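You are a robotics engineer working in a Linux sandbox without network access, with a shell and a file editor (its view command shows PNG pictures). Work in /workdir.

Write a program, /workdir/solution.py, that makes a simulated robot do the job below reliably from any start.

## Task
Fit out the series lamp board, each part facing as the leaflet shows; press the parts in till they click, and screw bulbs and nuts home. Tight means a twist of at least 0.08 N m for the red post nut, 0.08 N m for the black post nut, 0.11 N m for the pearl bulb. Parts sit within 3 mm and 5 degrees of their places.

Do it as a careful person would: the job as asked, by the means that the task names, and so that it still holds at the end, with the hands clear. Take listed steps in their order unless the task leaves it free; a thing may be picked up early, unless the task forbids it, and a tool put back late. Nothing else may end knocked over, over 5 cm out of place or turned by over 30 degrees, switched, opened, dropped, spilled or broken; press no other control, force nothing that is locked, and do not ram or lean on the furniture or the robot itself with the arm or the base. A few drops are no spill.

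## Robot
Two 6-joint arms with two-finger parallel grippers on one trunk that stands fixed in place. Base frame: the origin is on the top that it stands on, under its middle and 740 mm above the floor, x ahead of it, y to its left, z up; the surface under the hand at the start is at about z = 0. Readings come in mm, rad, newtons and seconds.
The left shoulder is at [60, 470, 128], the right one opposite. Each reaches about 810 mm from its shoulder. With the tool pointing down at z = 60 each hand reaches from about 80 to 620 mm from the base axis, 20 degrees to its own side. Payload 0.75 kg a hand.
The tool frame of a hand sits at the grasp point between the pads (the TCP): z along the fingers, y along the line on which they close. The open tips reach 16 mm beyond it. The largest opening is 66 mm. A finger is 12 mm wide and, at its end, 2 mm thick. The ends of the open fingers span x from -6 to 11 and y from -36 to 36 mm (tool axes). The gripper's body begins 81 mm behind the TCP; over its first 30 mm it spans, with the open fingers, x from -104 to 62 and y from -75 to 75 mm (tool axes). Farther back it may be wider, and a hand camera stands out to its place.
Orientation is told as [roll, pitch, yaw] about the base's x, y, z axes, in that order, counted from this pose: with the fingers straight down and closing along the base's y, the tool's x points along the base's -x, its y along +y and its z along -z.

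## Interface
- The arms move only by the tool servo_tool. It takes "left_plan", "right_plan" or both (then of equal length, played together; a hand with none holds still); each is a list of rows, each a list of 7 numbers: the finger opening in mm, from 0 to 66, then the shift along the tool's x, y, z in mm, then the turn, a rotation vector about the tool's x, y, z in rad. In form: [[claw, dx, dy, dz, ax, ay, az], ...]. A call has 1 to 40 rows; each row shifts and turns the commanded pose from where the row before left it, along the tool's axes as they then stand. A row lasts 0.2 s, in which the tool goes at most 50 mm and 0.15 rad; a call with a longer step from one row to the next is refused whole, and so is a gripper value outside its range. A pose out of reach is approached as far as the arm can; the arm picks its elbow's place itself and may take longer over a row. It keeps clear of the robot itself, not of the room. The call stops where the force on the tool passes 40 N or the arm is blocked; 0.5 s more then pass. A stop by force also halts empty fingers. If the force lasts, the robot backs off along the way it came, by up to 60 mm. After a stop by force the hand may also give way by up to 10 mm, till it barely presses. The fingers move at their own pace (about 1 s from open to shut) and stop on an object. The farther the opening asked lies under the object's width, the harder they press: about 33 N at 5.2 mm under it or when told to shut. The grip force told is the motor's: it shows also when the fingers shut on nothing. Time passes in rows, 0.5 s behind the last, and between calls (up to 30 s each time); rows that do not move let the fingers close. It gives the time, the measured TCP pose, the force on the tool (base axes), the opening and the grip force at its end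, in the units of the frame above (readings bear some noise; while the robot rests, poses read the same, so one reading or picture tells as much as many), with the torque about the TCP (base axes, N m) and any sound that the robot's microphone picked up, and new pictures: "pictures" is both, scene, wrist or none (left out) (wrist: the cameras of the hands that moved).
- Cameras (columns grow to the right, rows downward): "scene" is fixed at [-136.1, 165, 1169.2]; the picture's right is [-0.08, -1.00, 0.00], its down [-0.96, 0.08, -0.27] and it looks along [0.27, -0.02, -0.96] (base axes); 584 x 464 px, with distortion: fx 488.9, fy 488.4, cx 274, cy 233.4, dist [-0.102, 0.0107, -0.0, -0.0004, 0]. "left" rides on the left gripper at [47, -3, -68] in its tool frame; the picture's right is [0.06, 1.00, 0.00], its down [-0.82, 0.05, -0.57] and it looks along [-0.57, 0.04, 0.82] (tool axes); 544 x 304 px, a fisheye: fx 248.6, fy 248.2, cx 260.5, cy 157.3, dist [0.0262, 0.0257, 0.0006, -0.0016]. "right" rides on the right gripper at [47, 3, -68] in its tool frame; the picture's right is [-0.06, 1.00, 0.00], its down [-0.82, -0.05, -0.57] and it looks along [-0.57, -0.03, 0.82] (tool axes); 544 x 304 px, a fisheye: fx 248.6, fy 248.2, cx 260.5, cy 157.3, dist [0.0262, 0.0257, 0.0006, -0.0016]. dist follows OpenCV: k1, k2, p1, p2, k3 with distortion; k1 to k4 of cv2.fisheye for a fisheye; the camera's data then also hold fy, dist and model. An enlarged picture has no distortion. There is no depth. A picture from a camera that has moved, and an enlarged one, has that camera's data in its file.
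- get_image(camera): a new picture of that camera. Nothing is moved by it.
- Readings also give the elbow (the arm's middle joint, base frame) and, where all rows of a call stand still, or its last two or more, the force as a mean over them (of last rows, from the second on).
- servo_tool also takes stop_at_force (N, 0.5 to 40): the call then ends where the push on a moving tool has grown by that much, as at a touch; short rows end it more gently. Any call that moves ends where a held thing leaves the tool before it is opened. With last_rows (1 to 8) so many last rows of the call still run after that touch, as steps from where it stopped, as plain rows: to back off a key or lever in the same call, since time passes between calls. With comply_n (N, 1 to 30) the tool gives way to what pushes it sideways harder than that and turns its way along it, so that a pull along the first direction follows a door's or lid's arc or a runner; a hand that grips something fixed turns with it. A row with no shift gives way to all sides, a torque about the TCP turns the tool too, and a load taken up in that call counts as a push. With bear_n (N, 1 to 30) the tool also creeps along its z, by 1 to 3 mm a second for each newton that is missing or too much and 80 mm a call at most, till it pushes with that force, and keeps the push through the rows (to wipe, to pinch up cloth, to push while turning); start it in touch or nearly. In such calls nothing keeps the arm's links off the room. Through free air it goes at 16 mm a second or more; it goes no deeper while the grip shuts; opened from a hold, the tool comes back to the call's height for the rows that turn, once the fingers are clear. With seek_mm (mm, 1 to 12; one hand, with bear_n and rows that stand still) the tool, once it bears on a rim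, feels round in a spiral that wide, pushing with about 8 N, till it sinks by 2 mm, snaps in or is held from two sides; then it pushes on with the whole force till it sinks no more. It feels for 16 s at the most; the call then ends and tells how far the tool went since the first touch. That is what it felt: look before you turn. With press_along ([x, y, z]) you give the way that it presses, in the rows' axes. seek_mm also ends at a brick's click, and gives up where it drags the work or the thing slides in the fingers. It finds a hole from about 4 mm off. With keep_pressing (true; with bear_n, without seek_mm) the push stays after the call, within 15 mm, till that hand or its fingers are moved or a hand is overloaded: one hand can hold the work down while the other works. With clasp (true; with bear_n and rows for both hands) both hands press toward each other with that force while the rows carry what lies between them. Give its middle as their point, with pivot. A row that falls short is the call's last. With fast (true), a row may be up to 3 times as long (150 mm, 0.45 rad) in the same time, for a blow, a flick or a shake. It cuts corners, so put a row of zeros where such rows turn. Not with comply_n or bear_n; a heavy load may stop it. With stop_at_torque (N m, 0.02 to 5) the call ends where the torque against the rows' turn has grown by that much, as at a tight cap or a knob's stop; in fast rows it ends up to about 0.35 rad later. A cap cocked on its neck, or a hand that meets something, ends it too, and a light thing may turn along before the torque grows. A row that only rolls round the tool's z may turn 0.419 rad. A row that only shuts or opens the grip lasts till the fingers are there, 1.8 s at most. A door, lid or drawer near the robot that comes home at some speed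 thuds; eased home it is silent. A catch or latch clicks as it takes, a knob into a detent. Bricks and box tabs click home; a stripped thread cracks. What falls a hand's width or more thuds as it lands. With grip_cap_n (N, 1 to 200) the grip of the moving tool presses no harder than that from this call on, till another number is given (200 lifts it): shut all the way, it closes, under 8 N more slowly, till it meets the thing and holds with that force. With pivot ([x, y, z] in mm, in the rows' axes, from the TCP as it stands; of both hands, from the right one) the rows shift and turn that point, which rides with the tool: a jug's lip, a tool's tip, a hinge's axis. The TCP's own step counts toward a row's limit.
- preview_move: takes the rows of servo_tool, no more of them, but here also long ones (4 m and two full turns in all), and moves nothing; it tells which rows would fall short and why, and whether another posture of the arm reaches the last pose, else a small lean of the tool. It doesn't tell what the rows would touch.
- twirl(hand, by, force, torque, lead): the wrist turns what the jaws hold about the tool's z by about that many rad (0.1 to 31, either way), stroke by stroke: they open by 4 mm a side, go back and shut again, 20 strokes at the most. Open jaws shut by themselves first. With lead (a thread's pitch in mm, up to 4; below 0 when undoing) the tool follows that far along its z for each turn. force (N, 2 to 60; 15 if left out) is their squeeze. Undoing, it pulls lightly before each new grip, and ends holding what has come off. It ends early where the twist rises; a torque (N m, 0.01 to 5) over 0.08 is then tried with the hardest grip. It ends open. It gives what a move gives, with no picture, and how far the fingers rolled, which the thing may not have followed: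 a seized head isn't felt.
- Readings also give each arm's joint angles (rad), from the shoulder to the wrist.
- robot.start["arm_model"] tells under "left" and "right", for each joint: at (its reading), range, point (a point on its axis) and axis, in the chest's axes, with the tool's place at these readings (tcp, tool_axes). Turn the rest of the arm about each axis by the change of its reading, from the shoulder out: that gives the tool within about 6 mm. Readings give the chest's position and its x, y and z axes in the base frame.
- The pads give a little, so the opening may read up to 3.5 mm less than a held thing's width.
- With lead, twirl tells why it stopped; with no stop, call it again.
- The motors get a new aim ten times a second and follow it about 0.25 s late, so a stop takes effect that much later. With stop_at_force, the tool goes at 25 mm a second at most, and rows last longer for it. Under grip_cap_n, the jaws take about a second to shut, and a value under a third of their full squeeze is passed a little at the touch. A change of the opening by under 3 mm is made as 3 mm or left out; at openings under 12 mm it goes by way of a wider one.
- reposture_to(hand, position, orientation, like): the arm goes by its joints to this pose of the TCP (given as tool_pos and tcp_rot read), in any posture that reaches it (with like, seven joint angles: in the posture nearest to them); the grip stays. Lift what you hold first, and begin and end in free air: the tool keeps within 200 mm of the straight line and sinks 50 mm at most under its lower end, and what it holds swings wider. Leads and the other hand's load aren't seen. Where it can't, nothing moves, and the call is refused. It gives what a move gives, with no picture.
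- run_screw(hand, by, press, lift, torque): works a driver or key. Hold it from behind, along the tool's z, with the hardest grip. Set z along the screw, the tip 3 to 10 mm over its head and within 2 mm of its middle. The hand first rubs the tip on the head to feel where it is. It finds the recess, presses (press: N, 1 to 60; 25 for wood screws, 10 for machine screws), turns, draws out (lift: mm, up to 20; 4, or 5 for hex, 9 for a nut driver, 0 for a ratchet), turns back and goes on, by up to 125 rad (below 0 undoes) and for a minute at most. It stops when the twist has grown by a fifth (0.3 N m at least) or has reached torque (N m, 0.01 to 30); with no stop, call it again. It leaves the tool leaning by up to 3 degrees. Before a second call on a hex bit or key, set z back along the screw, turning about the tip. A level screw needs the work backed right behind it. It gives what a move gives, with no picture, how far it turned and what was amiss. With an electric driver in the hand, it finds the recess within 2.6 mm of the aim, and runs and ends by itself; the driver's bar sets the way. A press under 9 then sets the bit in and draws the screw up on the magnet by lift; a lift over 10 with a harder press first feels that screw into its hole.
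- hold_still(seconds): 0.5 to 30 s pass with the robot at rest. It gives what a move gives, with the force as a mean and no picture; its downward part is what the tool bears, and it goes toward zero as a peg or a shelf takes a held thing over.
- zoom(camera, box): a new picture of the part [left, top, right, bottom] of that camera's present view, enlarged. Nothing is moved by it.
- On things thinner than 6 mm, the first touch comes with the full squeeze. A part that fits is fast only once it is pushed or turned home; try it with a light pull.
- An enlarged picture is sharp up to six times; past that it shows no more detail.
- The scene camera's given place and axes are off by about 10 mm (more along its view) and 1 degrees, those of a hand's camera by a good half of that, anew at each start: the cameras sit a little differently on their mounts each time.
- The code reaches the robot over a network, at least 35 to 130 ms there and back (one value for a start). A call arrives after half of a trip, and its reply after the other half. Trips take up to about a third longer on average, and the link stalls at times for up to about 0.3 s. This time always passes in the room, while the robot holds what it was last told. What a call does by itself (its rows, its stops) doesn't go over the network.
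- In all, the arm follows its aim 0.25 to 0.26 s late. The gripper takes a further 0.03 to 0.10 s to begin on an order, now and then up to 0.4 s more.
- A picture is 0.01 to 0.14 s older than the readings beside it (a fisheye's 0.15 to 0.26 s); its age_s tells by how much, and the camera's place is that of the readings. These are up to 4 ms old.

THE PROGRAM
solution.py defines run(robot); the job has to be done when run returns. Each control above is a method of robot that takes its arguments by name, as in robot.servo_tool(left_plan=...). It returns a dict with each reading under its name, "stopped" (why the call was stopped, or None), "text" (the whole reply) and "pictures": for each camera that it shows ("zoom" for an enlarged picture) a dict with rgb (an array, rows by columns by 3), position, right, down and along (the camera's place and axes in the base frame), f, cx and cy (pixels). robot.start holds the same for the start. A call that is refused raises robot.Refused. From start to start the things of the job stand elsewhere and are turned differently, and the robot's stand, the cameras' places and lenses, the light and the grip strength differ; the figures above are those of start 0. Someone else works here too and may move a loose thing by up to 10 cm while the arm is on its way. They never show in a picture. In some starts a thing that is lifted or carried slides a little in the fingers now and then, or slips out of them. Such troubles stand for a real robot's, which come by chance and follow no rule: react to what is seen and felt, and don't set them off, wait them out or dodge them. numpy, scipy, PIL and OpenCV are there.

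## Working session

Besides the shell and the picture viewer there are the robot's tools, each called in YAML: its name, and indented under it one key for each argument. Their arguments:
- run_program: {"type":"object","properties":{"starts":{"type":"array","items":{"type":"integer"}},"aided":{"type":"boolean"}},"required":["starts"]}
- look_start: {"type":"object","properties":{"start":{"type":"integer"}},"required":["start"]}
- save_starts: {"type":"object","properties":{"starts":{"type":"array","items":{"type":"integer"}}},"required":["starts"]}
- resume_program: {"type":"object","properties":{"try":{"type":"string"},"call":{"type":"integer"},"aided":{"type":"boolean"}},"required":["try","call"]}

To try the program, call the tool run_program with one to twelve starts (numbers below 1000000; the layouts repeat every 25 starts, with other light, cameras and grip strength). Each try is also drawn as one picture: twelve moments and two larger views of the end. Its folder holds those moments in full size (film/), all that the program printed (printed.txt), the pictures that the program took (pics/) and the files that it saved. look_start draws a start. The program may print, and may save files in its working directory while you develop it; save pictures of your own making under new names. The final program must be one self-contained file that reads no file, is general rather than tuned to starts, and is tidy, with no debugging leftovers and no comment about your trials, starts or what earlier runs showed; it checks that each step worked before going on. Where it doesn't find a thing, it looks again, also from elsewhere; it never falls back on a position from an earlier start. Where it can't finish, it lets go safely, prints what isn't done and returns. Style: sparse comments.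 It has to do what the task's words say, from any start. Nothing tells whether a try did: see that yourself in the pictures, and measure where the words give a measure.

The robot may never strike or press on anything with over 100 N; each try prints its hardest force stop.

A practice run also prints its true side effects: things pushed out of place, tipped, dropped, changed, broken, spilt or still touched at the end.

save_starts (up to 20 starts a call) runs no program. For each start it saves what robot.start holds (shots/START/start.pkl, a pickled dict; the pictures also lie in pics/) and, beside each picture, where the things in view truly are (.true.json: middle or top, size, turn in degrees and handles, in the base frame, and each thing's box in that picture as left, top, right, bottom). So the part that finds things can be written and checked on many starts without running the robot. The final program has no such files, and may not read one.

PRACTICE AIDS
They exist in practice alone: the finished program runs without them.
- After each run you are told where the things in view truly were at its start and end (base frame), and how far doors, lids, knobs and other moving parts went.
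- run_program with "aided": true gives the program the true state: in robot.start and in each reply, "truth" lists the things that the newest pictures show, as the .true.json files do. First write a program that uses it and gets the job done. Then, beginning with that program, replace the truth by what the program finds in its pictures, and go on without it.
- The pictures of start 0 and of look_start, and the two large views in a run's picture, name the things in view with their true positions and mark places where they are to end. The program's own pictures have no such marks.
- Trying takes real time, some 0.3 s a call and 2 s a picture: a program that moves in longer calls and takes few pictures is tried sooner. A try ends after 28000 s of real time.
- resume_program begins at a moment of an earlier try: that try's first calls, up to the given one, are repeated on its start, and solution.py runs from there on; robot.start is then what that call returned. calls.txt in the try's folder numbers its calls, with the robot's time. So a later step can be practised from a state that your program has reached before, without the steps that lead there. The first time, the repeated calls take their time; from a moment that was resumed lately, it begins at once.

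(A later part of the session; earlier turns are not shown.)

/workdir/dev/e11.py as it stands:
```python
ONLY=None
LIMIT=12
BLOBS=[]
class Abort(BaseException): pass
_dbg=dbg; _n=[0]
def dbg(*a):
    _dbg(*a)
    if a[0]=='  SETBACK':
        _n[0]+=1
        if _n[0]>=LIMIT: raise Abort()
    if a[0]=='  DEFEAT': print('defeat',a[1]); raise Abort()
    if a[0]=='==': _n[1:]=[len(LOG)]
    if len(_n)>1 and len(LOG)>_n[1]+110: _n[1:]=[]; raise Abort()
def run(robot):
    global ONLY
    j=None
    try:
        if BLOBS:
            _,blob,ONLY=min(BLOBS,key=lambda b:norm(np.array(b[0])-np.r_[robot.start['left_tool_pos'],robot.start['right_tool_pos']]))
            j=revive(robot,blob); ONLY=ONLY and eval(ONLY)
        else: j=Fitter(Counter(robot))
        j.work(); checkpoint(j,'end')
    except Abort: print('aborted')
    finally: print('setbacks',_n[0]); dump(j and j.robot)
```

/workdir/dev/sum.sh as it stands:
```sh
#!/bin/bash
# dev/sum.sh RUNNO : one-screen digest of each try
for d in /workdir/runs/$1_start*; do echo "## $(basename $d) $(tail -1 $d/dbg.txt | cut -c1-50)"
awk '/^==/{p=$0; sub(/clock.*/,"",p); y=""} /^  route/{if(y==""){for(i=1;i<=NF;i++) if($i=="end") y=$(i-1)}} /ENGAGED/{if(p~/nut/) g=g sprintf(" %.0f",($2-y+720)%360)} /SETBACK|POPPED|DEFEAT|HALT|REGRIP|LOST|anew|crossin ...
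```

run_program:
  starts: [9,18,28,32,33,34,35,36,37,38,39,31]

```text
start 9: the program ran to its end; ended at 1197 s after 676 calls; force stops 0; side effects: none; picture: runs/033_start9/film.png
truly, at the start (base frame, mm): series lamp board middle [333.0, -45.0, 38.0], turned -86.0 degrees; switch module middle [190.0, 215.0, 14.0], turned 88.0 degrees; switch module middle [190.0, 443.0, 14.0], turned 93.0 degrees; switch module middle [124.0, 69.0, 14.0], turned 146.0 degrees; pilot lamp module middle [168.0, 284.0, 13.0], turned 90.0 degrees; three-pin module middle [538.0, 213.0, 12.0], turned -4.0 degrees; cover plate middle [391.0, 272.0, 5.0], turned -89.0 degrees; round voltmeter middle [158.0, -29.0, 13.0], turned 138.0 degrees; square ammeter middle [226.0, -355.0, 13.0], turned 132.0 degrees; fuse carrier middle [279.0, 239.0, 15.0], turned -153.0 degrees; fuse carrier middle [176.0, 336.0, 15.0], turned 156.0 degrees; pointer knob middle [70.0, -102.0, 9.0], turned -164.0 degrees; red post nut middle [290.0, -344.0, 9.0], turned 174.0 degrees; black post nut middle [488.0, -166.0, 9.0], turned 152.0 degrees; pearl bulb middle [342.0, -311.0, 38.0], turned 9.0 degrees; pearl bulb middle [490.0, -321.0, 38.0], turned 71.0 degrees
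truly, at the end (base frame, mm): series lamp board middle [333.0, -44.0, 38.0], turned -86.0 degrees; switch module middle [264.0, 59.0, 51.0], turned -86.0 degrees; switch module middle [266.0, 31.0, 51.0], turned -86.0 degrees; switch module middle [262.0, 87.0, 51.0], turned -86.0 degrees; pilot lamp module middle [268.0, 3.0, 50.0], turned 94.0 degrees; three-pin module middle [270.0, -36.0, 49.0], turned -86.0 degrees; cover plate middle [266.0, 20.0, 53.0], turned -86.0 degrees; round voltmeter middle [400.0, -107.0, 49.0], turned -87.0 degrees; square ammeter middle [405.0, -177.0, 49.0], turned -86.0 degrees; fuse carrier middle [333.0, 16.0, 66.0], turned -86.0 degrees; fuse carrier middle [328.0, 91.0, 66.0], turned 94.0 degrees; pointer knob middle [338.0, -63.0, 57.0], turned -86.0 degrees; red post nut middle [342.0, -128.0, 62.0], turned -172.0 degrees; black post nut middle [346.0, -183.0, 62.0], turned 59.0 degrees; pearl bulb middle [396.0, -39.0, 94.0], turned 127.0 degrees; pearl bulb middle [386.0, 100.0, 94.0], turned -4.0 degrees
setbacks 1
real 1621 in calls 1541

start 18: the program ran to its end; ended at 1342 s after 737 calls; force stops 0; side effects: none; picture: runs/033_start18/film.png
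truly, at the start (base frame, mm): series lamp board middle [328.0, -65.0, 38.0], turned -89.0 degrees; switch module middle [426.0, 175.0, 14.0], turned -8.0 degrees; switch module middle [150.0, 124.0, 14.0], turned 177.0 degrees; switch module middle [59.0, 158.0, 14.0], turned 177.0 degrees; pilot lamp module middle [43.0, 254.0, 13.0], turned 22.0 degrees; three-pin module middle [263.0, 378.0, 12.0], turned -69.0 degrees; cover plate middle [497.0, 320.0, 5.0], turned 161.0 degrees; round voltmeter middle [125.0, -90.0, 13.0], turned -17.0 degrees; square ammeter middle [88.0, -173.0, 13.0], turned 54.0 degrees; fuse carrier middle [241.0, 238.0, 15.0], turned 18.0 degrees; fuse carrier middle [115.0, 36.0, 15.0], turned 79.0 degrees; pointer knob middle [266.0, -414.0, 9.0], turned 116.0 degrees; red post nut middle [90.0, -288.0, 9.0], turned -127.0 degrees; black post nut middle [465.0, -96.0, 9.0], turned -96.0 degrees; pearl bulb middle [319.0, -338.0, 38.0], turned 157.0 degrees; pearl bulb middle [214.0, -293.0, 38.0], turned 179.0 degrees
truly, at the end (base frame, mm): series lamp board middle [330.0, -64.0, 38.0], turned -90.0 degrees; switch module middle [268.0, 42.0, 51.0], turned -90.0 degrees; switch module middle [268.0, 14.0, 51.0], turned -90.0 degrees; switch module middle [268.0, 70.0, 51.0], turned -90.0 degrees; pilot lamp module middle [268.0, -14.0, 50.0], turned 90.0 degrees; three-pin module middle [268.0, -53.0, 49.0], turned -90.0 degrees; cover plate middle [268.0, 3.0, 53.0], turned -90.0 degrees; round voltmeter middle [394.0, -132.0, 49.0], turned -89.0 degrees; square ammeter middle [395.0, -202.0, 49.0], turned -90.0 degrees; fuse carrier middle [333.0, 70.0, 67.0], turned 91.0 degrees; fuse carrier middle [334.0, -4.0, 66.0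], turned 90.0 degrees; pointer knob middle [335.0, -84.0, 57.0], turned -90.0 degrees; red post nut middle [335.0, -149.0, 62.0], turned -137.0 degrees; black post nut middle [336.0, -204.0, 62.0], turned 139.0 degrees; pearl bulb middle [393.0, -64.0, 94.0], turned -2.0 degrees; pearl bulb middle [392.0, 76.0, 94.0], turned 51.0 degrees
setbacks 4
real 1791 in calls 1725

start 28: the program ran to its end; ended at 1196 s after 662 calls; force stops 2, the hardest at 45 N; side effects: none; picture: runs/033_start28/film.png
truly, at the start (base frame, mm): series lamp board middle [271.0, 71.0, 38.0], turned -90.0 degrees; switch module middle [333.0, 572.0, 14.0], turned 132.0 degrees; switch module middle [363.0, 322.0, 14.0], turned -17.0 degrees; switch module middle [118.0, 73.0, 14.0], turned -119.0 degrees; pilot lamp module middle [249.0, 500.0, 13.0], turned 6.0 degrees; three-pin module middle [288.0, 365.0, 12.0], turned -55.0 degrees; cover plate middle [431.0, 474.0, 5.0], turned 8.0 degrees; round voltmeter middle [81.0, -292.0, 13.0], turned 9.0 degrees; square ammeter middle [183.0, -248.0, 13.0], turned -120.0 degrees; fuse carrier middle [17.0, 245.0, 15.0], turned 122.0 degrees; fuse carrier middle [143.0, 339.0, 15.0], turned 130.0 degrees; pointer knob middle [269.0, -243.0, 9.0], turned 79.0 degrees; red post nut middle [416.0, -1.0, 9.0], turned 154.0 degrees; black post nut middle [107.0, -29.0, 9.0], turned -150.0 degrees; pearl bulb middle [429.0, 73.0, 38.0], turned -121.0 degrees; pearl bulb middle [202.0, -152.0, 38.0], turned -105.0 degrees
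truly, at the end (base frame, mm): series lamp board middle [270.0, 71.0, 38.0], turned -91.0 degrees; switch module middle [210.0, 179.0, 51.0], turned -91.0 degrees; switch module middle [210.0, 207.0, 51.0], turned -91.0 degrees; switch module middle [209.0, 151.0, 51.0], turned -91.0 degrees; pilot lamp module middle [209.0, 123.0, 50.0], turned -91.0 degrees; three-pin module middle [208.0, 84.0, 49.0], turned -91.0 degrees; cover plate middle [209.0, 140.0, 53.0], turned -91.0 degrees; round voltmeter middle [332.0, 2.0, 49.0], turned -90.0 degrees; square ammeter middle [331.0, -68.0, 49.0], turned -91.0 degrees; fuse carrier middle [276.0, 206.0, 66.0], turned 89.0 degrees; fuse carrier middle [275.0, 131.0, 66.0], turned 89.0 degrees; pointer knob middle [274.0, 51.0, 57.0], turned -88.0 degrees; red post nut middle [273.0, -14.0, 62.0], turned 87.0 degrees; black post nut middle [272.0, -69.0, 62.0], turned 154.0 degrees; pearl bulb middle [334.0, 140.0, 94.0], turned 65.0 degrees; pearl bulb middle [335.0, 210.0, 94.0], turned 134.0 degrees
setbacks 0
real 1585 in calls 1511

start 32: the program ran to its end; ended at 1267 s after 695 calls; force stops 0; side effects: none; picture: runs/033_start32/film.png
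truly, at the start (base frame, mm): series lamp board middle [322.0, -70.0, 38.0], turned -88.0 degrees; switch module middle [159.0, 18.0, 14.0], turned -52.0 degrees; switch module middle [82.0, 311.0, 14.0], turned -108.0 degrees; switch module middle [530.0, 218.0, 14.0], turned 168.0 degrees; pilot lamp module middle [48.0, 115.0, 13.0], turned -77.0 degrees; three-pin module middle [407.0, 179.0, 12.0], turned 67.0 degrees; cover plate middle [251.0, 295.0, 5.0], turned -177.0 degrees; round voltmeter middle [310.0, -341.0, 13.0], turned -99.0 degrees; square ammeter middle [499.0, -454.0, 13.0], turned 76.0 degrees; fuse carrier middle [472.0, 54.0, 15.0], turned 96.0 degrees; fuse carrier middle [152.0, -85.0, 15.0], turned 75.0 degrees; pointer knob middle [335.0, -481.0, 9.0], turned 159.0 degrees; red post nut middle [259.0, -507.0, 9.0], turned -138.0 degrees; black post nut middle [166.0, -261.0, 9.0], turned 117.0 degrees; pearl bulb middle [484.0, -251.0, 38.0], turned 176.0 degrees; pearl bulb middle [188.0, -549.0, 38.0], turned -162.0 degrees
truly, at the end (base frame, mm): series lamp board middle [322.0, -70.0, 38.0], turned -88.0 degrees; switch module middle [255.0, 63.0, 51.0], turned -88.0 degrees; switch module middle [256.0, 35.0, 51.0], turned -88.0 degrees; switch module middle [257.0, 7.0, 51.0], turned -88.0 degrees; pilot lamp module middle [258.0, -21.0, 50.0], turned -88.0 degrees; three-pin module middle [259.0, -60.0, 49.0], turned -88.0 degrees; cover plate middle [257.0, -4.0, 53.0], turned -88.0 degrees; round voltmeter middle [387.0, -136.0, 49.0], turned -88.0 degrees; square ammeter middle [389.0, -206.0, 49.0], turned -88.0 degrees; fuse carrier middle [323.0, -10.0, 66.0], turned 92.0 degrees; fuse carrier middle [321.0, 65.0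, 66.0], turned 92.0 degrees; pointer knob middle [326.0, -90.0, 57.0], turned -87.0 degrees; red post nut middle [328.0, -155.0, 62.0], turned -92.0 degrees; black post nut middle [330.0, -210.0, 62.0], turned 108.0 degrees; pearl bulb middle [382.0, 2.0, 94.0], turned 9.0 degrees; pearl bulb middle [380.0, 72.0, 94.0], turned 176.0 degrees
setbacks 3
real 1591 in calls 1510

start 33: the program ran to its end; ended at 1222 s after 694 calls; force stops 0; side effects: none; picture: runs/033_start33/film.png
truly, at the start (base frame, mm): series lamp board middle [196.0, 53.0, 38.0], turned -93.0 degrees; switch module middle [464.0, 265.0, 14.0], turned 0.0 degrees; switch module middle [229.0, 271.0, 14.0], turned 99.0 degrees; switch module middle [244.0, 434.0, 14.0], turned 114.0 degrees; pilot lamp module middle [40.0, 314.0, 13.0], turned -159.0 degrees; three-pin module middle [459.0, 145.0, 12.0], turned -48.0 degrees; cover plate middle [377.0, 386.0, 5.0], turned -82.0 degrees; round voltmeter middle [424.0, 18.0, 13.0], turned 153.0 degrees; square ammeter middle [168.0, -359.0, 13.0], turned -93.0 degrees; fuse carrier middle [370.0, 124.0, 15.0], turned -73.0 degrees; fuse carrier middle [199.0, 364.0, 15.0], turned -123.0 degrees; pointer knob middle [219.0, -427.0, 9.0], turned 20.0 degrees; red post nut middle [200.0, -171.0, 9.0], turned -80.0 degrees; black post nut middle [326.0, -278.0, 9.0], turned -125.0 degrees; pearl bulb middle [368.0, -97.0, 38.0], turned -104.0 degrees; pearl bulb middle [504.0, -354.0, 38.0], turned -75.0 degrees
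truly, at the end (base frame, mm): series lamp board middle [197.0, 56.0, 38.0], turned -93.0 degrees; switch module middle [141.0, 194.0, 51.0], turned -93.0 degrees; switch module middle [138.0, 138.0, 51.0], turned -93.0 degrees; switch module middle [140.0, 166.0, 51.0], turned -93.0 degrees; pilot lamp module middle [137.0, 110.0, 50.0], turned 87.0 degrees; three-pin module middle [135.0, 71.0, 49.0], turned -93.0 degrees; cover plate middle [138.0, 127.0, 53.0], turned -93.0 degrees; round voltmeter middle [256.0, -15.0, 49.0], turned -93.0 degrees; square ammeter middle [252.0, -85.0, 49.0], turned -93.0 degrees; fuse carrier middle [207.0, 190.0, 66.0], turned -93.0 degrees; fuse carrier middle [204.0, 115.0, 66.0], turned -93.0 degrees; pointer knob middle [200.0, 36.0, 57.0], turned -92.0 degrees; red post nut middle [196.0, -29.0, 62.0], turned -110.0 degrees; black post nut middle [193.0, -84.0, 62.0], turned -89.0 degrees; pearl bulb middle [267.0, 192.0, 94.0], turned 114.0 degrees; pearl bulb middle [259.0, 53.0, 94.0], turned 150.0 degrees
setbacks 2
real 1586 in calls 1512

start 34: the program ran to its end; ended at 1208 s after 705 calls; force stops 0; side effects: none; picture: runs/033_start34/film.png
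truly, at the start (base frame, mm): series lamp board middle [333.0, -45.0, 38.0], turned -86.0 degrees; switch module middle [190.0, 215.0, 14.0], turned 88.0 degrees; switch module middle [190.0, 443.0, 14.0], turned 93.0 degrees; switch module middle [124.0, 69.0, 14.0], turned 146.0 degrees; pilot lamp module middle [167.0, 284.0, 13.0], turned 90.0 degrees; three-pin module middle [538.0, 213.0, 12.0], turned -4.0 degrees; cover plate middle [391.0, 273.0, 5.0], turned -89.0 degrees; round voltmeter middle [158.0, -29.0, 13.0], turned 138.0 degrees; square ammeter middle [226.0, -355.0, 13.0], turned 132.0 degrees; fuse carrier middle [279.0, 239.0, 15.0], turned -153.0 degrees; fuse carrier middle [175.0, 336.0, 15.0], turned 156.0 degrees; pointer knob middle [70.0, -102.0, 9.0], turned -164.0 degrees; red post nut middle [290.0, -344.0, 9.0], turned 174.0 degrees; black post nut middle [488.0, -166.0, 9.0], turned 152.0 degrees; pearl bulb middle [342.0, -311.0, 38.0], turned 9.0 degrees; pearl bulb middle [490.0, -321.0, 38.0], turned 71.0 degrees
truly, at the end (base frame, mm): series lamp board middle [334.0, -45.0, 38.0], turned -87.0 degrees; switch module middle [266.0, 58.0, 51.0], turned -87.0 degrees; switch module middle [267.0, 30.0, 51.0], turned -87.0 degrees; switch module middle [264.0, 86.0, 51.0], turned -87.0 degrees; pilot lamp module middle [269.0, 2.0, 50.0], turned 93.0 degrees; three-pin module middle [271.0, -37.0, 49.0], turned -87.0 degrees; cover plate middle [268.0, 19.0, 53.0], turned -87.0 degrees; round voltmeter middle [400.0, -109.0, 49.0], turned -87.0 degrees; square ammeter middle [405.0, -179.0, 49.0], turned -87.0 degrees; fuse carrier middle [334.0, 14.0, 66.0], turned -87.0 degrees; fuse carrier middle [330.0, 89.0, 66.0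], turned 93.0 degrees; pointer knob middle [339.0, -65.0, 57.0], turned -86.0 degrees; red post nut middle [343.0, -130.0, 62.0], turned -172.0 degrees; black post nut middle [346.0, -185.0, 62.0], turned 102.0 degrees; pearl bulb middle [392.0, 28.0, 94.0], turned -92.0 degrees; pearl bulb middle [396.0, -42.0, 94.0], turned -74.0 degrees
setbacks 1
real 1592 in calls 1525

start 35: the program ran to its end; ended at 1238 s after 706 calls; force stops 3, the hardest at 45 N; side effects: none; picture: runs/033_start35/film.png
truly, at the start (base frame, mm): series lamp board middle [368.0, 53.0, 38.0], turned 90.0 degrees; switch module middle [213.0, 66.0, 14.0], turned 25.0 degrees; switch module middle [32.0, 297.0, 14.0], turned -156.0 degrees; switch module middle [293.0, 457.0, 14.0], turned -140.0 degrees; pilot lamp module middle [217.0, 325.0, 13.0], turned -59.0 degrees; three-pin module middle [398.0, 477.0, 12.0], turned -135.0 degrees; cover plate middle [470.0, 352.0, 5.0], turned -12.0 degrees; round voltmeter middle [467.0, -198.0, 13.0], turned -12.0 degrees; square ammeter middle [198.0, -89.0, 13.0], turned 7.0 degrees; fuse carrier middle [45.0, 176.0, 15.0], turned 12.0 degrees; fuse carrier middle [222.0, 202.0, 15.0], turned -20.0 degrees; pointer knob middle [482.0, -305.0, 9.0], turned -60.0 degrees; red post nut middle [183.0, -388.0, 9.0], turned 160.0 degrees; black post nut middle [52.0, -136.0, 9.0], turned 116.0 degrees; pearl bulb middle [581.0, -300.0, 38.0], turned -57.0 degrees; pearl bulb middle [241.0, -336.0, 38.0], turned -78.0 degrees
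truly, at the end (base frame, mm): series lamp board middle [365.0, 48.0, 38.0], turned 90.0 degrees; switch module middle [428.0, -87.0, 51.0], turned 90.0 degrees; switch module middle [427.0, -59.0, 51.0], turned 90.0 degrees; switch module middle [428.0, -31.0, 51.0], turned 90.0 degrees; pilot lamp module middle [428.0, -3.0, 50.0], turned 90.0 degrees; three-pin module middle [427.0, 36.0, 49.0], turned 90.0 degrees; cover plate middle [427.0, -20.0, 53.0], turned 90.0 degrees; round voltmeter middle [303.0, 116.0, 49.0], turned 90.0 degrees; square ammeter middle [303.0, 186.0, 49.0], turned 90.0 degrees; fuse carrier middle [361.0, -87.0, 66.0], turned -90.0 degrees; fuse carrier middle [361.0, -12.0, 66.0], turned -90.0 degrees; pointer knob middle [361.0, 68.0, 57.0], turned 90.0 degrees; red post nut middle [362.0, 133.0, 62.0], turned -129.0 degrees; black post nut middle [362.0, 188.0, 62.0], turned -174.0 degrees; pearl bulb middle [302.0, 48.0, 94.0], turned 172.0 degrees; pearl bulb middle [302.0, -22.0, 94.0], turned 107.0 degrees
setbacks 1
real 1595 in calls 1541

start 36: the program ran to its end; ended at 1691 s after 812 calls; force stops 0; side effects: none; picture: runs/033_start36/film.png
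truly, at the start (base frame, mm): series lamp board middle [325.0, 40.0, 38.0], turned -90.0 degrees; switch module middle [242.0, 504.0, 14.0], turned -26.0 degrees; switch module middle [230.0, 335.0, 14.0], turned 3.0 degrees; pilot lamp module middle [346.0, 505.0, 13.0], turned 92.0 degrees; three-pin module middle [298.0, 378.0, 12.0], turned -160.0 degrees; cover plate middle [448.0, 410.0, 5.0], turned 8.0 degrees; round voltmeter middle [262.0, -220.0, 13.0], turned 48.0 degrees; square ammeter middle [120.0, 38.0, 13.0], turned 96.0 degrees; fuse carrier middle [465.0, 171.0, 15.0], turned -45.0 degrees; fuse carrier middle [107.0, 104.0, 15.0], turned 76.0 degrees; pointer knob middle [304.0, -367.0, 9.0], turned -120.0 degrees; red post nut middle [334.0, -170.0, 9.0], turned 72.0 degrees; black post nut middle [257.0, -392.0, 9.0], turned 52.0 degrees; pearl bulb middle [600.0, -245.0, 38.0], turned 28.0 degrees; pearl bulb middle [246.0, -338.0, 38.0], turned -6.0 degrees; pearl bulb middle [166.0, -195.0, 38.0], turned 101.0 degrees
truly, at the end (base frame, mm): series lamp board middle [325.0, 41.0, 38.0], turned -90.0 degrees; switch module middle [263.0, 120.0, 51.0], turned -90.0 degrees; switch module middle [264.0, 176.0, 51.0], turned -90.0 degrees; switch module middle [264.0, 148.0, 51.0], turned -90.0 degrees; pilot lamp module middle [264.0, 92.0, 50.0], turned 90.0 degrees; three-pin module middle [264.0, 53.0, 49.0], turned -90.0 degrees; cover plate middle [264.0, 109.0, 53.0], turned -90.0 degrees; round voltmeter middle [388.0, -27.0, 49.0], turned -90.0 degrees; square ammeter middle [388.0, -97.0, 49.0], turned -90.0 degrees; fuse carrier middle [330.0, 101.0, 66.0], turned -90.0 degrees; fuse carrier middle [330.0, 176.0, 66.0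], turned 90.0 degrees; pointer knob middle [329.0, 21.0, 57.0], turned -89.0 degrees; red post nut middle [329.0, -44.0, 62.0], turned 45.0 degrees; black post nut middle [329.0, -99.0, 62.0], turned 1.0 degrees; pearl bulb middle [389.0, 111.0, 94.0], turned -52.0 degrees; pearl bulb middle [388.0, 41.0, 94.0], turned -124.0 degrees
setbacks 0
real 2114 in calls 1972

start 37: the program ran to its end; ended at 1280 s after 705 calls; force stops 0; side effects: none; picture: runs/033_start37/film.png
truly, at the start (base frame, mm): series lamp board middle [330.0, 42.0, 38.0], turned -92.0 degrees; switch module middle [245.0, 385.0, 14.0], turned 173.0 degrees; switch module middle [50.0, 225.0, 14.0], turned -169.0 degrees; switch module middle [130.0, 150.0, 14.0], turned 70.0 degrees; pilot lamp module middle [264.0, 515.0, 13.0], turned -148.0 degrees; three-pin module middle [263.0, 298.0, 12.0], turned 52.0 degrees; cover plate middle [524.0, 371.0, 5.0], turned 30.0 degrees; round voltmeter middle [134.0, 43.0, 13.0], turned -131.0 degrees; square ammeter middle [290.0, -389.0, 13.0], turned 101.0 degrees; fuse carrier middle [360.0, 305.0, 15.0], turned 34.0 degrees; fuse carrier middle [133.0, 217.0, 15.0], turned -3.0 degrees; pointer knob middle [176.0, -368.0, 9.0], turned -112.0 degrees; red post nut middle [106.0, -59.0, 9.0], turned -22.0 degrees; black post nut middle [497.0, 32.0, 9.0], turned 125.0 degrees; pearl bulb middle [322.0, -185.0, 38.0], turned 161.0 degrees; pearl bulb middle [487.0, -227.0, 38.0], turned 28.0 degrees
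truly, at the end (base frame, mm): series lamp board middle [332.0, 44.0, 38.0], turned -92.0 degrees; switch module middle [273.0, 153.0, 51.0], turned -92.0 degrees; switch module middle [274.0, 181.0, 51.0], turned -92.0 degrees; switch module middle [273.0, 125.0, 51.0], turned -92.0 degrees; pilot lamp module middle [271.0, 97.0, 50.0], turned 89.0 degrees; three-pin module middle [270.0, 58.0, 49.0], turned -92.0 degrees; cover plate middle [272.0, 114.0, 53.0], turned -92.0 degrees; round voltmeter middle [393.0, -25.0, 49.0], turned -92.0 degrees; square ammeter middle [391.0, -95.0, 49.0], turned -92.0 degrees; fuse carrier middle [338.0, 104.0, 66.0], turned 88.0 degrees; fuse carrier middle [340.0, 179.0, 66.0], turned 88.0 degrees; pointer knob middle [335.0, 24.0, 57.0], turned -91.0 degrees; red post nut middle [334.0, -41.0, 62.0], turned -139.0 degrees; black post nut middle [332.0, -96.0, 62.0], turned 43.0 degrees; pearl bulb middle [399.0, 182.0, 94.0], turned 60.0 degrees; pearl bulb middle [395.0, 42.0, 94.0], turned -49.0 degrees
setbacks 1
real 1699 in calls 1624

start 38: the program ran to its end; ended at 1380 s after 808 calls; force stops 3, the hardest at 48 N; side effects: none; picture: runs/033_start38/film.png
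truly, at the start (base frame, mm): series lamp board middle [325.0, -60.0, 38.0], turned -90.0 degrees; switch module middle [143.0, -2.0, 14.0], turned -118.0 degrees; switch module middle [126.0, 143.0, 14.0], turned -175.0 degrees; switch module middle [285.0, 177.0, 14.0], turned 161.0 degrees; pilot lamp module middle [286.0, 403.0, 13.0], turned -97.0 degrees; three-pin module middle [474.0, -60.0, 12.0], turned 49.0 degrees; cover plate middle [480.0, 269.0, 5.0], turned -32.0 degrees; round voltmeter middle [310.0, -370.0, 13.0], turned 144.0 degrees; square ammeter middle [87.0, -148.0, 13.0], turned 147.0 degrees; fuse carrier middle [298.0, 469.0, 15.0], turned 64.0 degrees; fuse carrier middle [299.0, 317.0, 15.0], turned -21.0 degrees; pointer knob middle [528.0, -349.0, 9.0], turned -20.0 degrees; red post nut middle [117.0, -341.0, 9.0], turned 148.0 degrees; black post nut middle [173.0, -51.0, 9.0], turned 145.0 degrees; pearl bulb middle [192.0, -514.0, 38.0], turned 18.0 degrees; pearl bulb middle [347.0, -548.0, 38.0], turned -80.0 degrees
truly, at the end (base frame, mm): series lamp board middle [327.0, -61.0, 38.0], turned -90.0 degrees; switch module middle [265.0, 74.0, 51.0], turned -90.0 degrees; switch module middle [265.0, 46.0, 51.0], turned -90.0 degrees; switch module middle [266.0, 18.0, 51.0], turned -90.0 degrees; pilot lamp module middle [265.0, -10.0, 50.0], turned 90.0 degrees; three-pin module middle [265.0, -49.0, 49.0], turned -91.0 degrees; cover plate middle [265.0, 7.0, 53.0], turned -90.0 degrees; round voltmeter middle [390.0, -130.0, 49.0], turned -91.0 degrees; square ammeter middle [389.0, -200.0, 49.0], turned -90.0 degrees; fuse carrier middle [331.0, -1.0, 67.0], turned 90.0 degrees; fuse carrier middle [331.0, 73.0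, 66.0], turned -90.0 degrees; pointer knob middle [331.0, -81.0, 57.0], turned -90.0 degrees; red post nut middle [331.0, -146.0, 62.0], turned 113.0 degrees; black post nut middle [330.0, -201.0, 62.0], turned 157.0 degrees; pearl bulb middle [391.0, 78.0, 94.0], turned -11.0 degrees; pearl bulb middle [390.0, -62.0, 94.0], turned 158.0 degrees
Not done: the bulb at (-70, 63) on the board: it doesn't get tight.
setbacks 2
real 1877 in calls 1810

start 39: the program ran to its end; ended at 1311 s after 716 calls; force stops 0; side effects: none; picture: runs/033_start39/film.png
truly, at the start (base frame, mm): series lamp board middle [344.0, 24.0, 38.0], turned -90.0 degrees; switch module middle [242.0, 314.0, 14.0], turned -121.0 degrees; switch module middle [207.0, 9.0, 14.0], turned 5.0 degrees; switch module middle [482.0, 306.0, 14.0], turned 7.0 degrees; pilot lamp module middle [322.0, 253.0, 13.0], turned 149.0 degrees; three-pin module middle [381.0, 492.0, 12.0], turned -36.0 degrees; cover plate middle [406.0, 340.0, 5.0], turned -85.0 degrees; round voltmeter middle [220.0, -270.0, 13.0], turned -137.0 degrees; square ammeter middle [264.0, -485.0, 13.0], turned 134.0 degrees; fuse carrier middle [210.0, 252.0, 15.0], turned -58.0 degrees; fuse carrier middle [260.0, 416.0, 15.0], turned 79.0 degrees; pointer knob middle [602.0, -250.0, 9.0], turned 56.0 degrees; red post nut middle [239.0, -203.0, 9.0], turned -38.0 degrees; black post nut middle [487.0, -167.0, 9.0], turned 2.0 degrees; pearl bulb middle [152.0, -140.0, 38.0], turned -12.0 degrees; pearl bulb middle [505.0, -364.0, 38.0], turned 90.0 degrees
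truly, at the end (base frame, mm): series lamp board middle [345.0, 25.0, 38.0], turned -91.0 degrees; switch module middle [285.0, 160.0, 51.0], turned -90.0 degrees; switch module middle [284.0, 104.0, 51.0], turned -90.0 degrees; switch module middle [284.0, 132.0, 51.0], turned -91.0 degrees; pilot lamp module middle [284.0, 76.0, 50.0], turned 90.0 degrees; three-pin module middle [283.0, 37.0, 49.0], turned -91.0 degrees; cover plate middle [284.0, 93.0, 53.0], turned -91.0 degrees; round voltmeter middle [407.0, -44.0, 49.0], turned -91.0 degrees; square ammeter middle [406.0, -114.0, 49.0], turned -91.0 degrees; fuse carrier middle [351.0, 159.0, 66.0], turned -91.0 degrees; fuse carrier middle [350.0, 84.0, 66.0], turned 89.0 degrees; pointer knob middle [349.0, 4.0, 57.0], turned -90.0 degrees; red post nut middle [348.0, -60.0, 62.0], turned -43.0 degrees; black post nut middle [347.0, -115.0, 62.0], turned 81.0 degrees; pearl bulb middle [409.0, 94.0, 94.0], turned -135.0 degrees; pearl bulb middle [408.0, 24.0, 94.0], turned 55.0 degrees
setbacks 4
real 1645 in calls 1568

start 31: the program ran to its end; ended at 1374 s after 768 calls; force stops 0; side effects: none; picture: runs/033_start31/film.png
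truly, at the start (base frame, mm): series lamp board middle [264.0, -66.0, 38.0], turned 22.0 degrees; switch module middle [224.0, 313.0, 14.0], turned -174.0 degrees; switch module middle [36.0, 234.0, 14.0], turned 111.0 degrees; switch module middle [289.0, 169.0, 14.0], turned 28.0 degrees; pilot lamp module middle [219.0, 244.0, 13.0], turned -94.0 degrees; three-pin module middle [423.0, 199.0, 12.0], turned -84.0 degrees; cover plate middle [405.0, 346.0, 5.0], turned 91.0 degrees; round voltmeter middle [295.0, -497.0, 13.0], turned -152.0 degrees; square ammeter middle [249.0, -393.0, 13.0], turned 39.0 degrees; fuse carrier middle [558.0, 258.0, 15.0], turned 51.0 degrees; fuse carrier middle [193.0, 133.0, 15.0], turned -41.0 degrees; pointer knob middle [456.0, -513.0, 9.0], turned -103.0 degrees; red post nut middle [620.0, -347.0, 9.0], turned 0.0 degrees; black post nut middle [169.0, -398.0, 9.0], turned 46.0 degrees; pearl bulb middle [491.0, -348.0, 38.0], turned -10.0 degrees; pearl bulb middle [297.0, -290.0, 38.0], turned 21.0 degrees
truly, at the end (base frame, mm): series lamp board middle [264.0, -67.0, 38.0], turned 21.0 degrees; switch module middle [213.0, -154.0, 51.0], turned 21.0 degrees; switch module middle [187.0, -164.0, 51.0], turned 21.0 degrees; switch module middle [161.0, -174.0, 51.0], turned 21.0 degrees; pilot lamp module middle [239.0, -143.0, 50.0], turned -158.0 degrees; three-pin module middle [275.0, -129.0, 49.0], turned 22.0 degrees; cover plate middle [223.0, -150.0, 53.0], turned 21.0 degrees; round voltmeter middle [304.0, 16.0, 49.0], turned 21.0 degrees; square ammeter middle [369.0, 42.0, 49.0], turned 21.0 degrees; fuse carrier middle [136.0, -113.0, 66.0], turned 21.0 degrees; fuse carrier middle [206.0, -85.0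, 66.0], turned 22.0 degrees; pointer knob middle [281.0, -56.0, 57.0], turned 22.0 degrees; red post nut middle [341.0, -32.0, 62.0], turned 113.0 degrees; black post nut middle [393.0, -12.0, 62.0], turned 59.0 degrees; pearl bulb middle [241.0, -9.0, 94.0], turned -144.0 degrees; pearl bulb middle [110.0, -60.0, 94.0], turned -87.0 degrees
setbacks 0
real 1727 in calls 1640
```

```bash
cd /workdir && dev/sum.sh 033 | cut -c1-230
```

```text
## 033_start18 == end call 737 clock 1341.90
 1 switch module (-79, -62) call 118 : SETBACK it has been moved 
 1 switch module (-79, -62) call 118 : SETBACK it isn't where it was 
 2 fuse carrier (-60, 4) call 345 : SETBACK it doesn't go in 
 1 fuse carrier (-60, 4) call 345 : REGRIP 12.90
 1 black nut (140, 4) call 463 : REGRIP 15.10
 1 snug | .17 .19 .26 | .20 .21 | -.00 .03 .02 .04 .04 .00 .03 .04 .02 .02 .09 .03 -.03 .01 .01 -.01 .01 .01 .04 .01 -.04 .01 .04 .02 .03 .05 .07 .06 .07 .11 .11 .07 .21 .68 | .38 | .30
 1 nut turn 350 237
## 033_start28 == end call 662 clock 1195.60
 1 cover plate (-68, -62) call 178 : REGRIP 57.30
 1 knob (20, 4) call 264 : REGRIP 23.90
 1 snug | .24 .20 | .10 .11 .14 .14 .15 .15 .28 | .17 .17 .16 .21 .32 | .29 | .27 .85
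 1 nut turn 314 305
## 033_start31 == end call 768 clock 1373.80
 1 switch module (-135, -62) call 43 : REGRIP 20.80
 1 switch module (-107, -62) call 75 : crossing 270 150 -6.29 42
 1 snug | .12 .13 .15 .23 | -.01 -.02 .01 .01 .03 .06 .06 .02 .07 .04 .07 .10 .08 .12 .14 .10 | .24 .47 | .21 .41 | .32
 1 nut turn 112 37
## 033_start32 == end call 695 clock 1267.20
 1 switch module (-107, -62) call 94 : SETBACK it isn't where it was 
 1 switch module (-79, -62) call 128 : SETBACK it isn't where it was 
 1 switch module (-79, -62) call 128 : SETBACK the hand doesn't get down to it 
 1 snug | .10 .10 .08 .12 .14 .19 .20 | .22 .29 | .31 | .45 | .15 .18 .20 .43
 1 nut turn 46 351
## 033_start33 == end call 694 clock 1221.70
 1 switch module (-135, -62) call 35 : SETBACK it has been moved 
 1 switch module (-135, -62) call 35 : SETBACK it isn't where it was 
 1 snug | .14 .14 .09 .10 .15 .16 .20 .25 | .18 .13 .09 .10 .11 .11 .19 .26 | .26 .70 | .16 .25 .62 | .20 .19 .59
 1 nut turn 330 42
## 033_start34 == end call 705 clock 1208.10
 1 switch module (-107, -62) call 75 : REGRIP 39.00
 1 switch module (-79, -62) call 107 : SETBACK it needs another grasp 
 1 three-pin module (-12, -62) call 188 : REGRIP 38.70
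 1 ammeter (138, 63) call 275 : REGRIP 46.80
 1 black nut (140, 4) call 460 : REGRIP 15.60
 1 snug | .08 .10 .09 .11 .12 .11 .11 .19 .20 | .15 .10 .14 .15 .27 | .35 | .28 | .38
 1 nut turn 14 309
## 033_start35 == end call 706 clock 1238.20
 1 switch module (-107, -62) call 61 : REGRIP 38.90
 1 ammeter (138, 63) call 250 : REGRIP 47.00
 1 fuse carrier (-60, 4) call 350 : SETBACK it doesn't go in 
 1 snug | .23 .29 | .11 .16 .15 .25 | .33 | .27 .75 | .33
 1 nut turn 71 70
## 033_start36 == end call 812 clock 1691.40
 1 ammeter (138, 63) call 364 : POPPED
 1 ammeter (138, 63) call 364 : REGRIP 46.90
 1 snug | .28 .28 | .16 .10 .18 .15 .16 .15 .20 .20 | .20 .19 .16 .17 .17 .44 | .27 .70 | .19 .20 .28
 1 nut turn 333 309
## 033_start37 == end call 705 clock 1279.70
 1 switch module (-135, -62) call 36 : SETBACK it isn't where it was 
 1 snug | .32 | .08 .09 .11 .12 .11 .12 .12 .20 .20 | .36 | .43 | .26 .30
 1 nut turn 237 286
## 033_start38 == end call 808 clock 1379.60
 1 switch module (-79, -62) call 95 : REGRIP 39.00
 1 pilot lamp module (-51, -62) call 131 : SETBACK it isn't where it was 
 1 pilot lamp module (-51, -62) call 131 : REGRIP 38.70
 2 pilot lamp module (-51, -62) call 131 : REGRIP 39.00
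 1 pilot lamp module (-51, -62) call 131 : SETBACK it doesn't click 
 1 pilot lamp module (-51, -62) call 131 : REGRIP 38.70
 1 pilot lamp module (-51, -62) call 131 : REGRIP 39.00
 1 snug | .18 .30 | .23 .21 | .01 .02 .03 .01 .03 .03 .02 .03 -.03 .06 -.00 .05 .07 -.01 .04 -.00 -.00 .04 -.02 -.01 .02 .03 .04 -.03 -.01 .03 .01 .05 .02 -.01 .04 .03 .04 .02 .03 -.01 -.01 .03 .02 -.00 .03 .02 .02 .00 .06 .01 .02
 1 nut turn 330 14
## 033_start39 == end call 716 clock 1311.20
 1 knob (20, 4) call 247 : SETBACK the hand doesn't get down to it 
 1 black nut (140, 4) call 400 : SETBACK it isn't where it was 
 1 bulb (0, 63) call 597 : SETBACK it has been moved 
 1 bulb (0, 63) call 597 : SETBACK it isn't where it was 
 1 snug | .12 .14 .10 .16 .17 .20 | .25 .28 | .33 | .34 | .06 -.00 -.01 -.01 .01 .04 .02 .09 .10 .11 .13 .11 .13 .14 .19 .20
 1 nut turn 354 308
## 033_start9 == end call 676 clock 1196.90
 1 bulb (-70, 63) call 461 : SETBACK it isn't where it was 
 1 snug | .14 .11 .11 .14 .12 .24 .33 | .27 .39 | .89 | .38 | .29
 1 nut turn 13 262
```

```bash
cd /workdir; ls; wc -l src/*.py dev/hooks.py dev/e11.py solution.py; cat mk.sh; ls runs | tail -15
```

```text
__pycache__
dev
mk.sh
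pics
res.sh
runs
shots
solution.py
src
src_bak6
src_bak7
src_bak8
src_ctx1
start0
truthlist.py
    82 src/a_head.py
   113 src/b_shapes.py
   243 src/c_view.py
   189 src/d_models.py
    39 src/e_kin.py
    68 src/f_calib.py
   273 src/g_arm.py
    90 src/h_room.py
   248 src/i_detect.py
   277 src/j_plan.py
   294 src/k_job.py
   467 src/l_work.py
    67 dev/hooks.py
    24 dev/e11.py
  2474 solution.py
  4948 total
#!/bin/bash
cat src/[a-y]_*.py dev/hooks.py "$@" > solution.py; python3 -m py_compile solution.py && wc -l solution.py
032_start30
032_start32
032_start42
033_start18
033_start28
033_start31
033_start32
033_start33
033_start34
033_start35
033_start36
033_start37
033_start38
033_start39
033_start9
```

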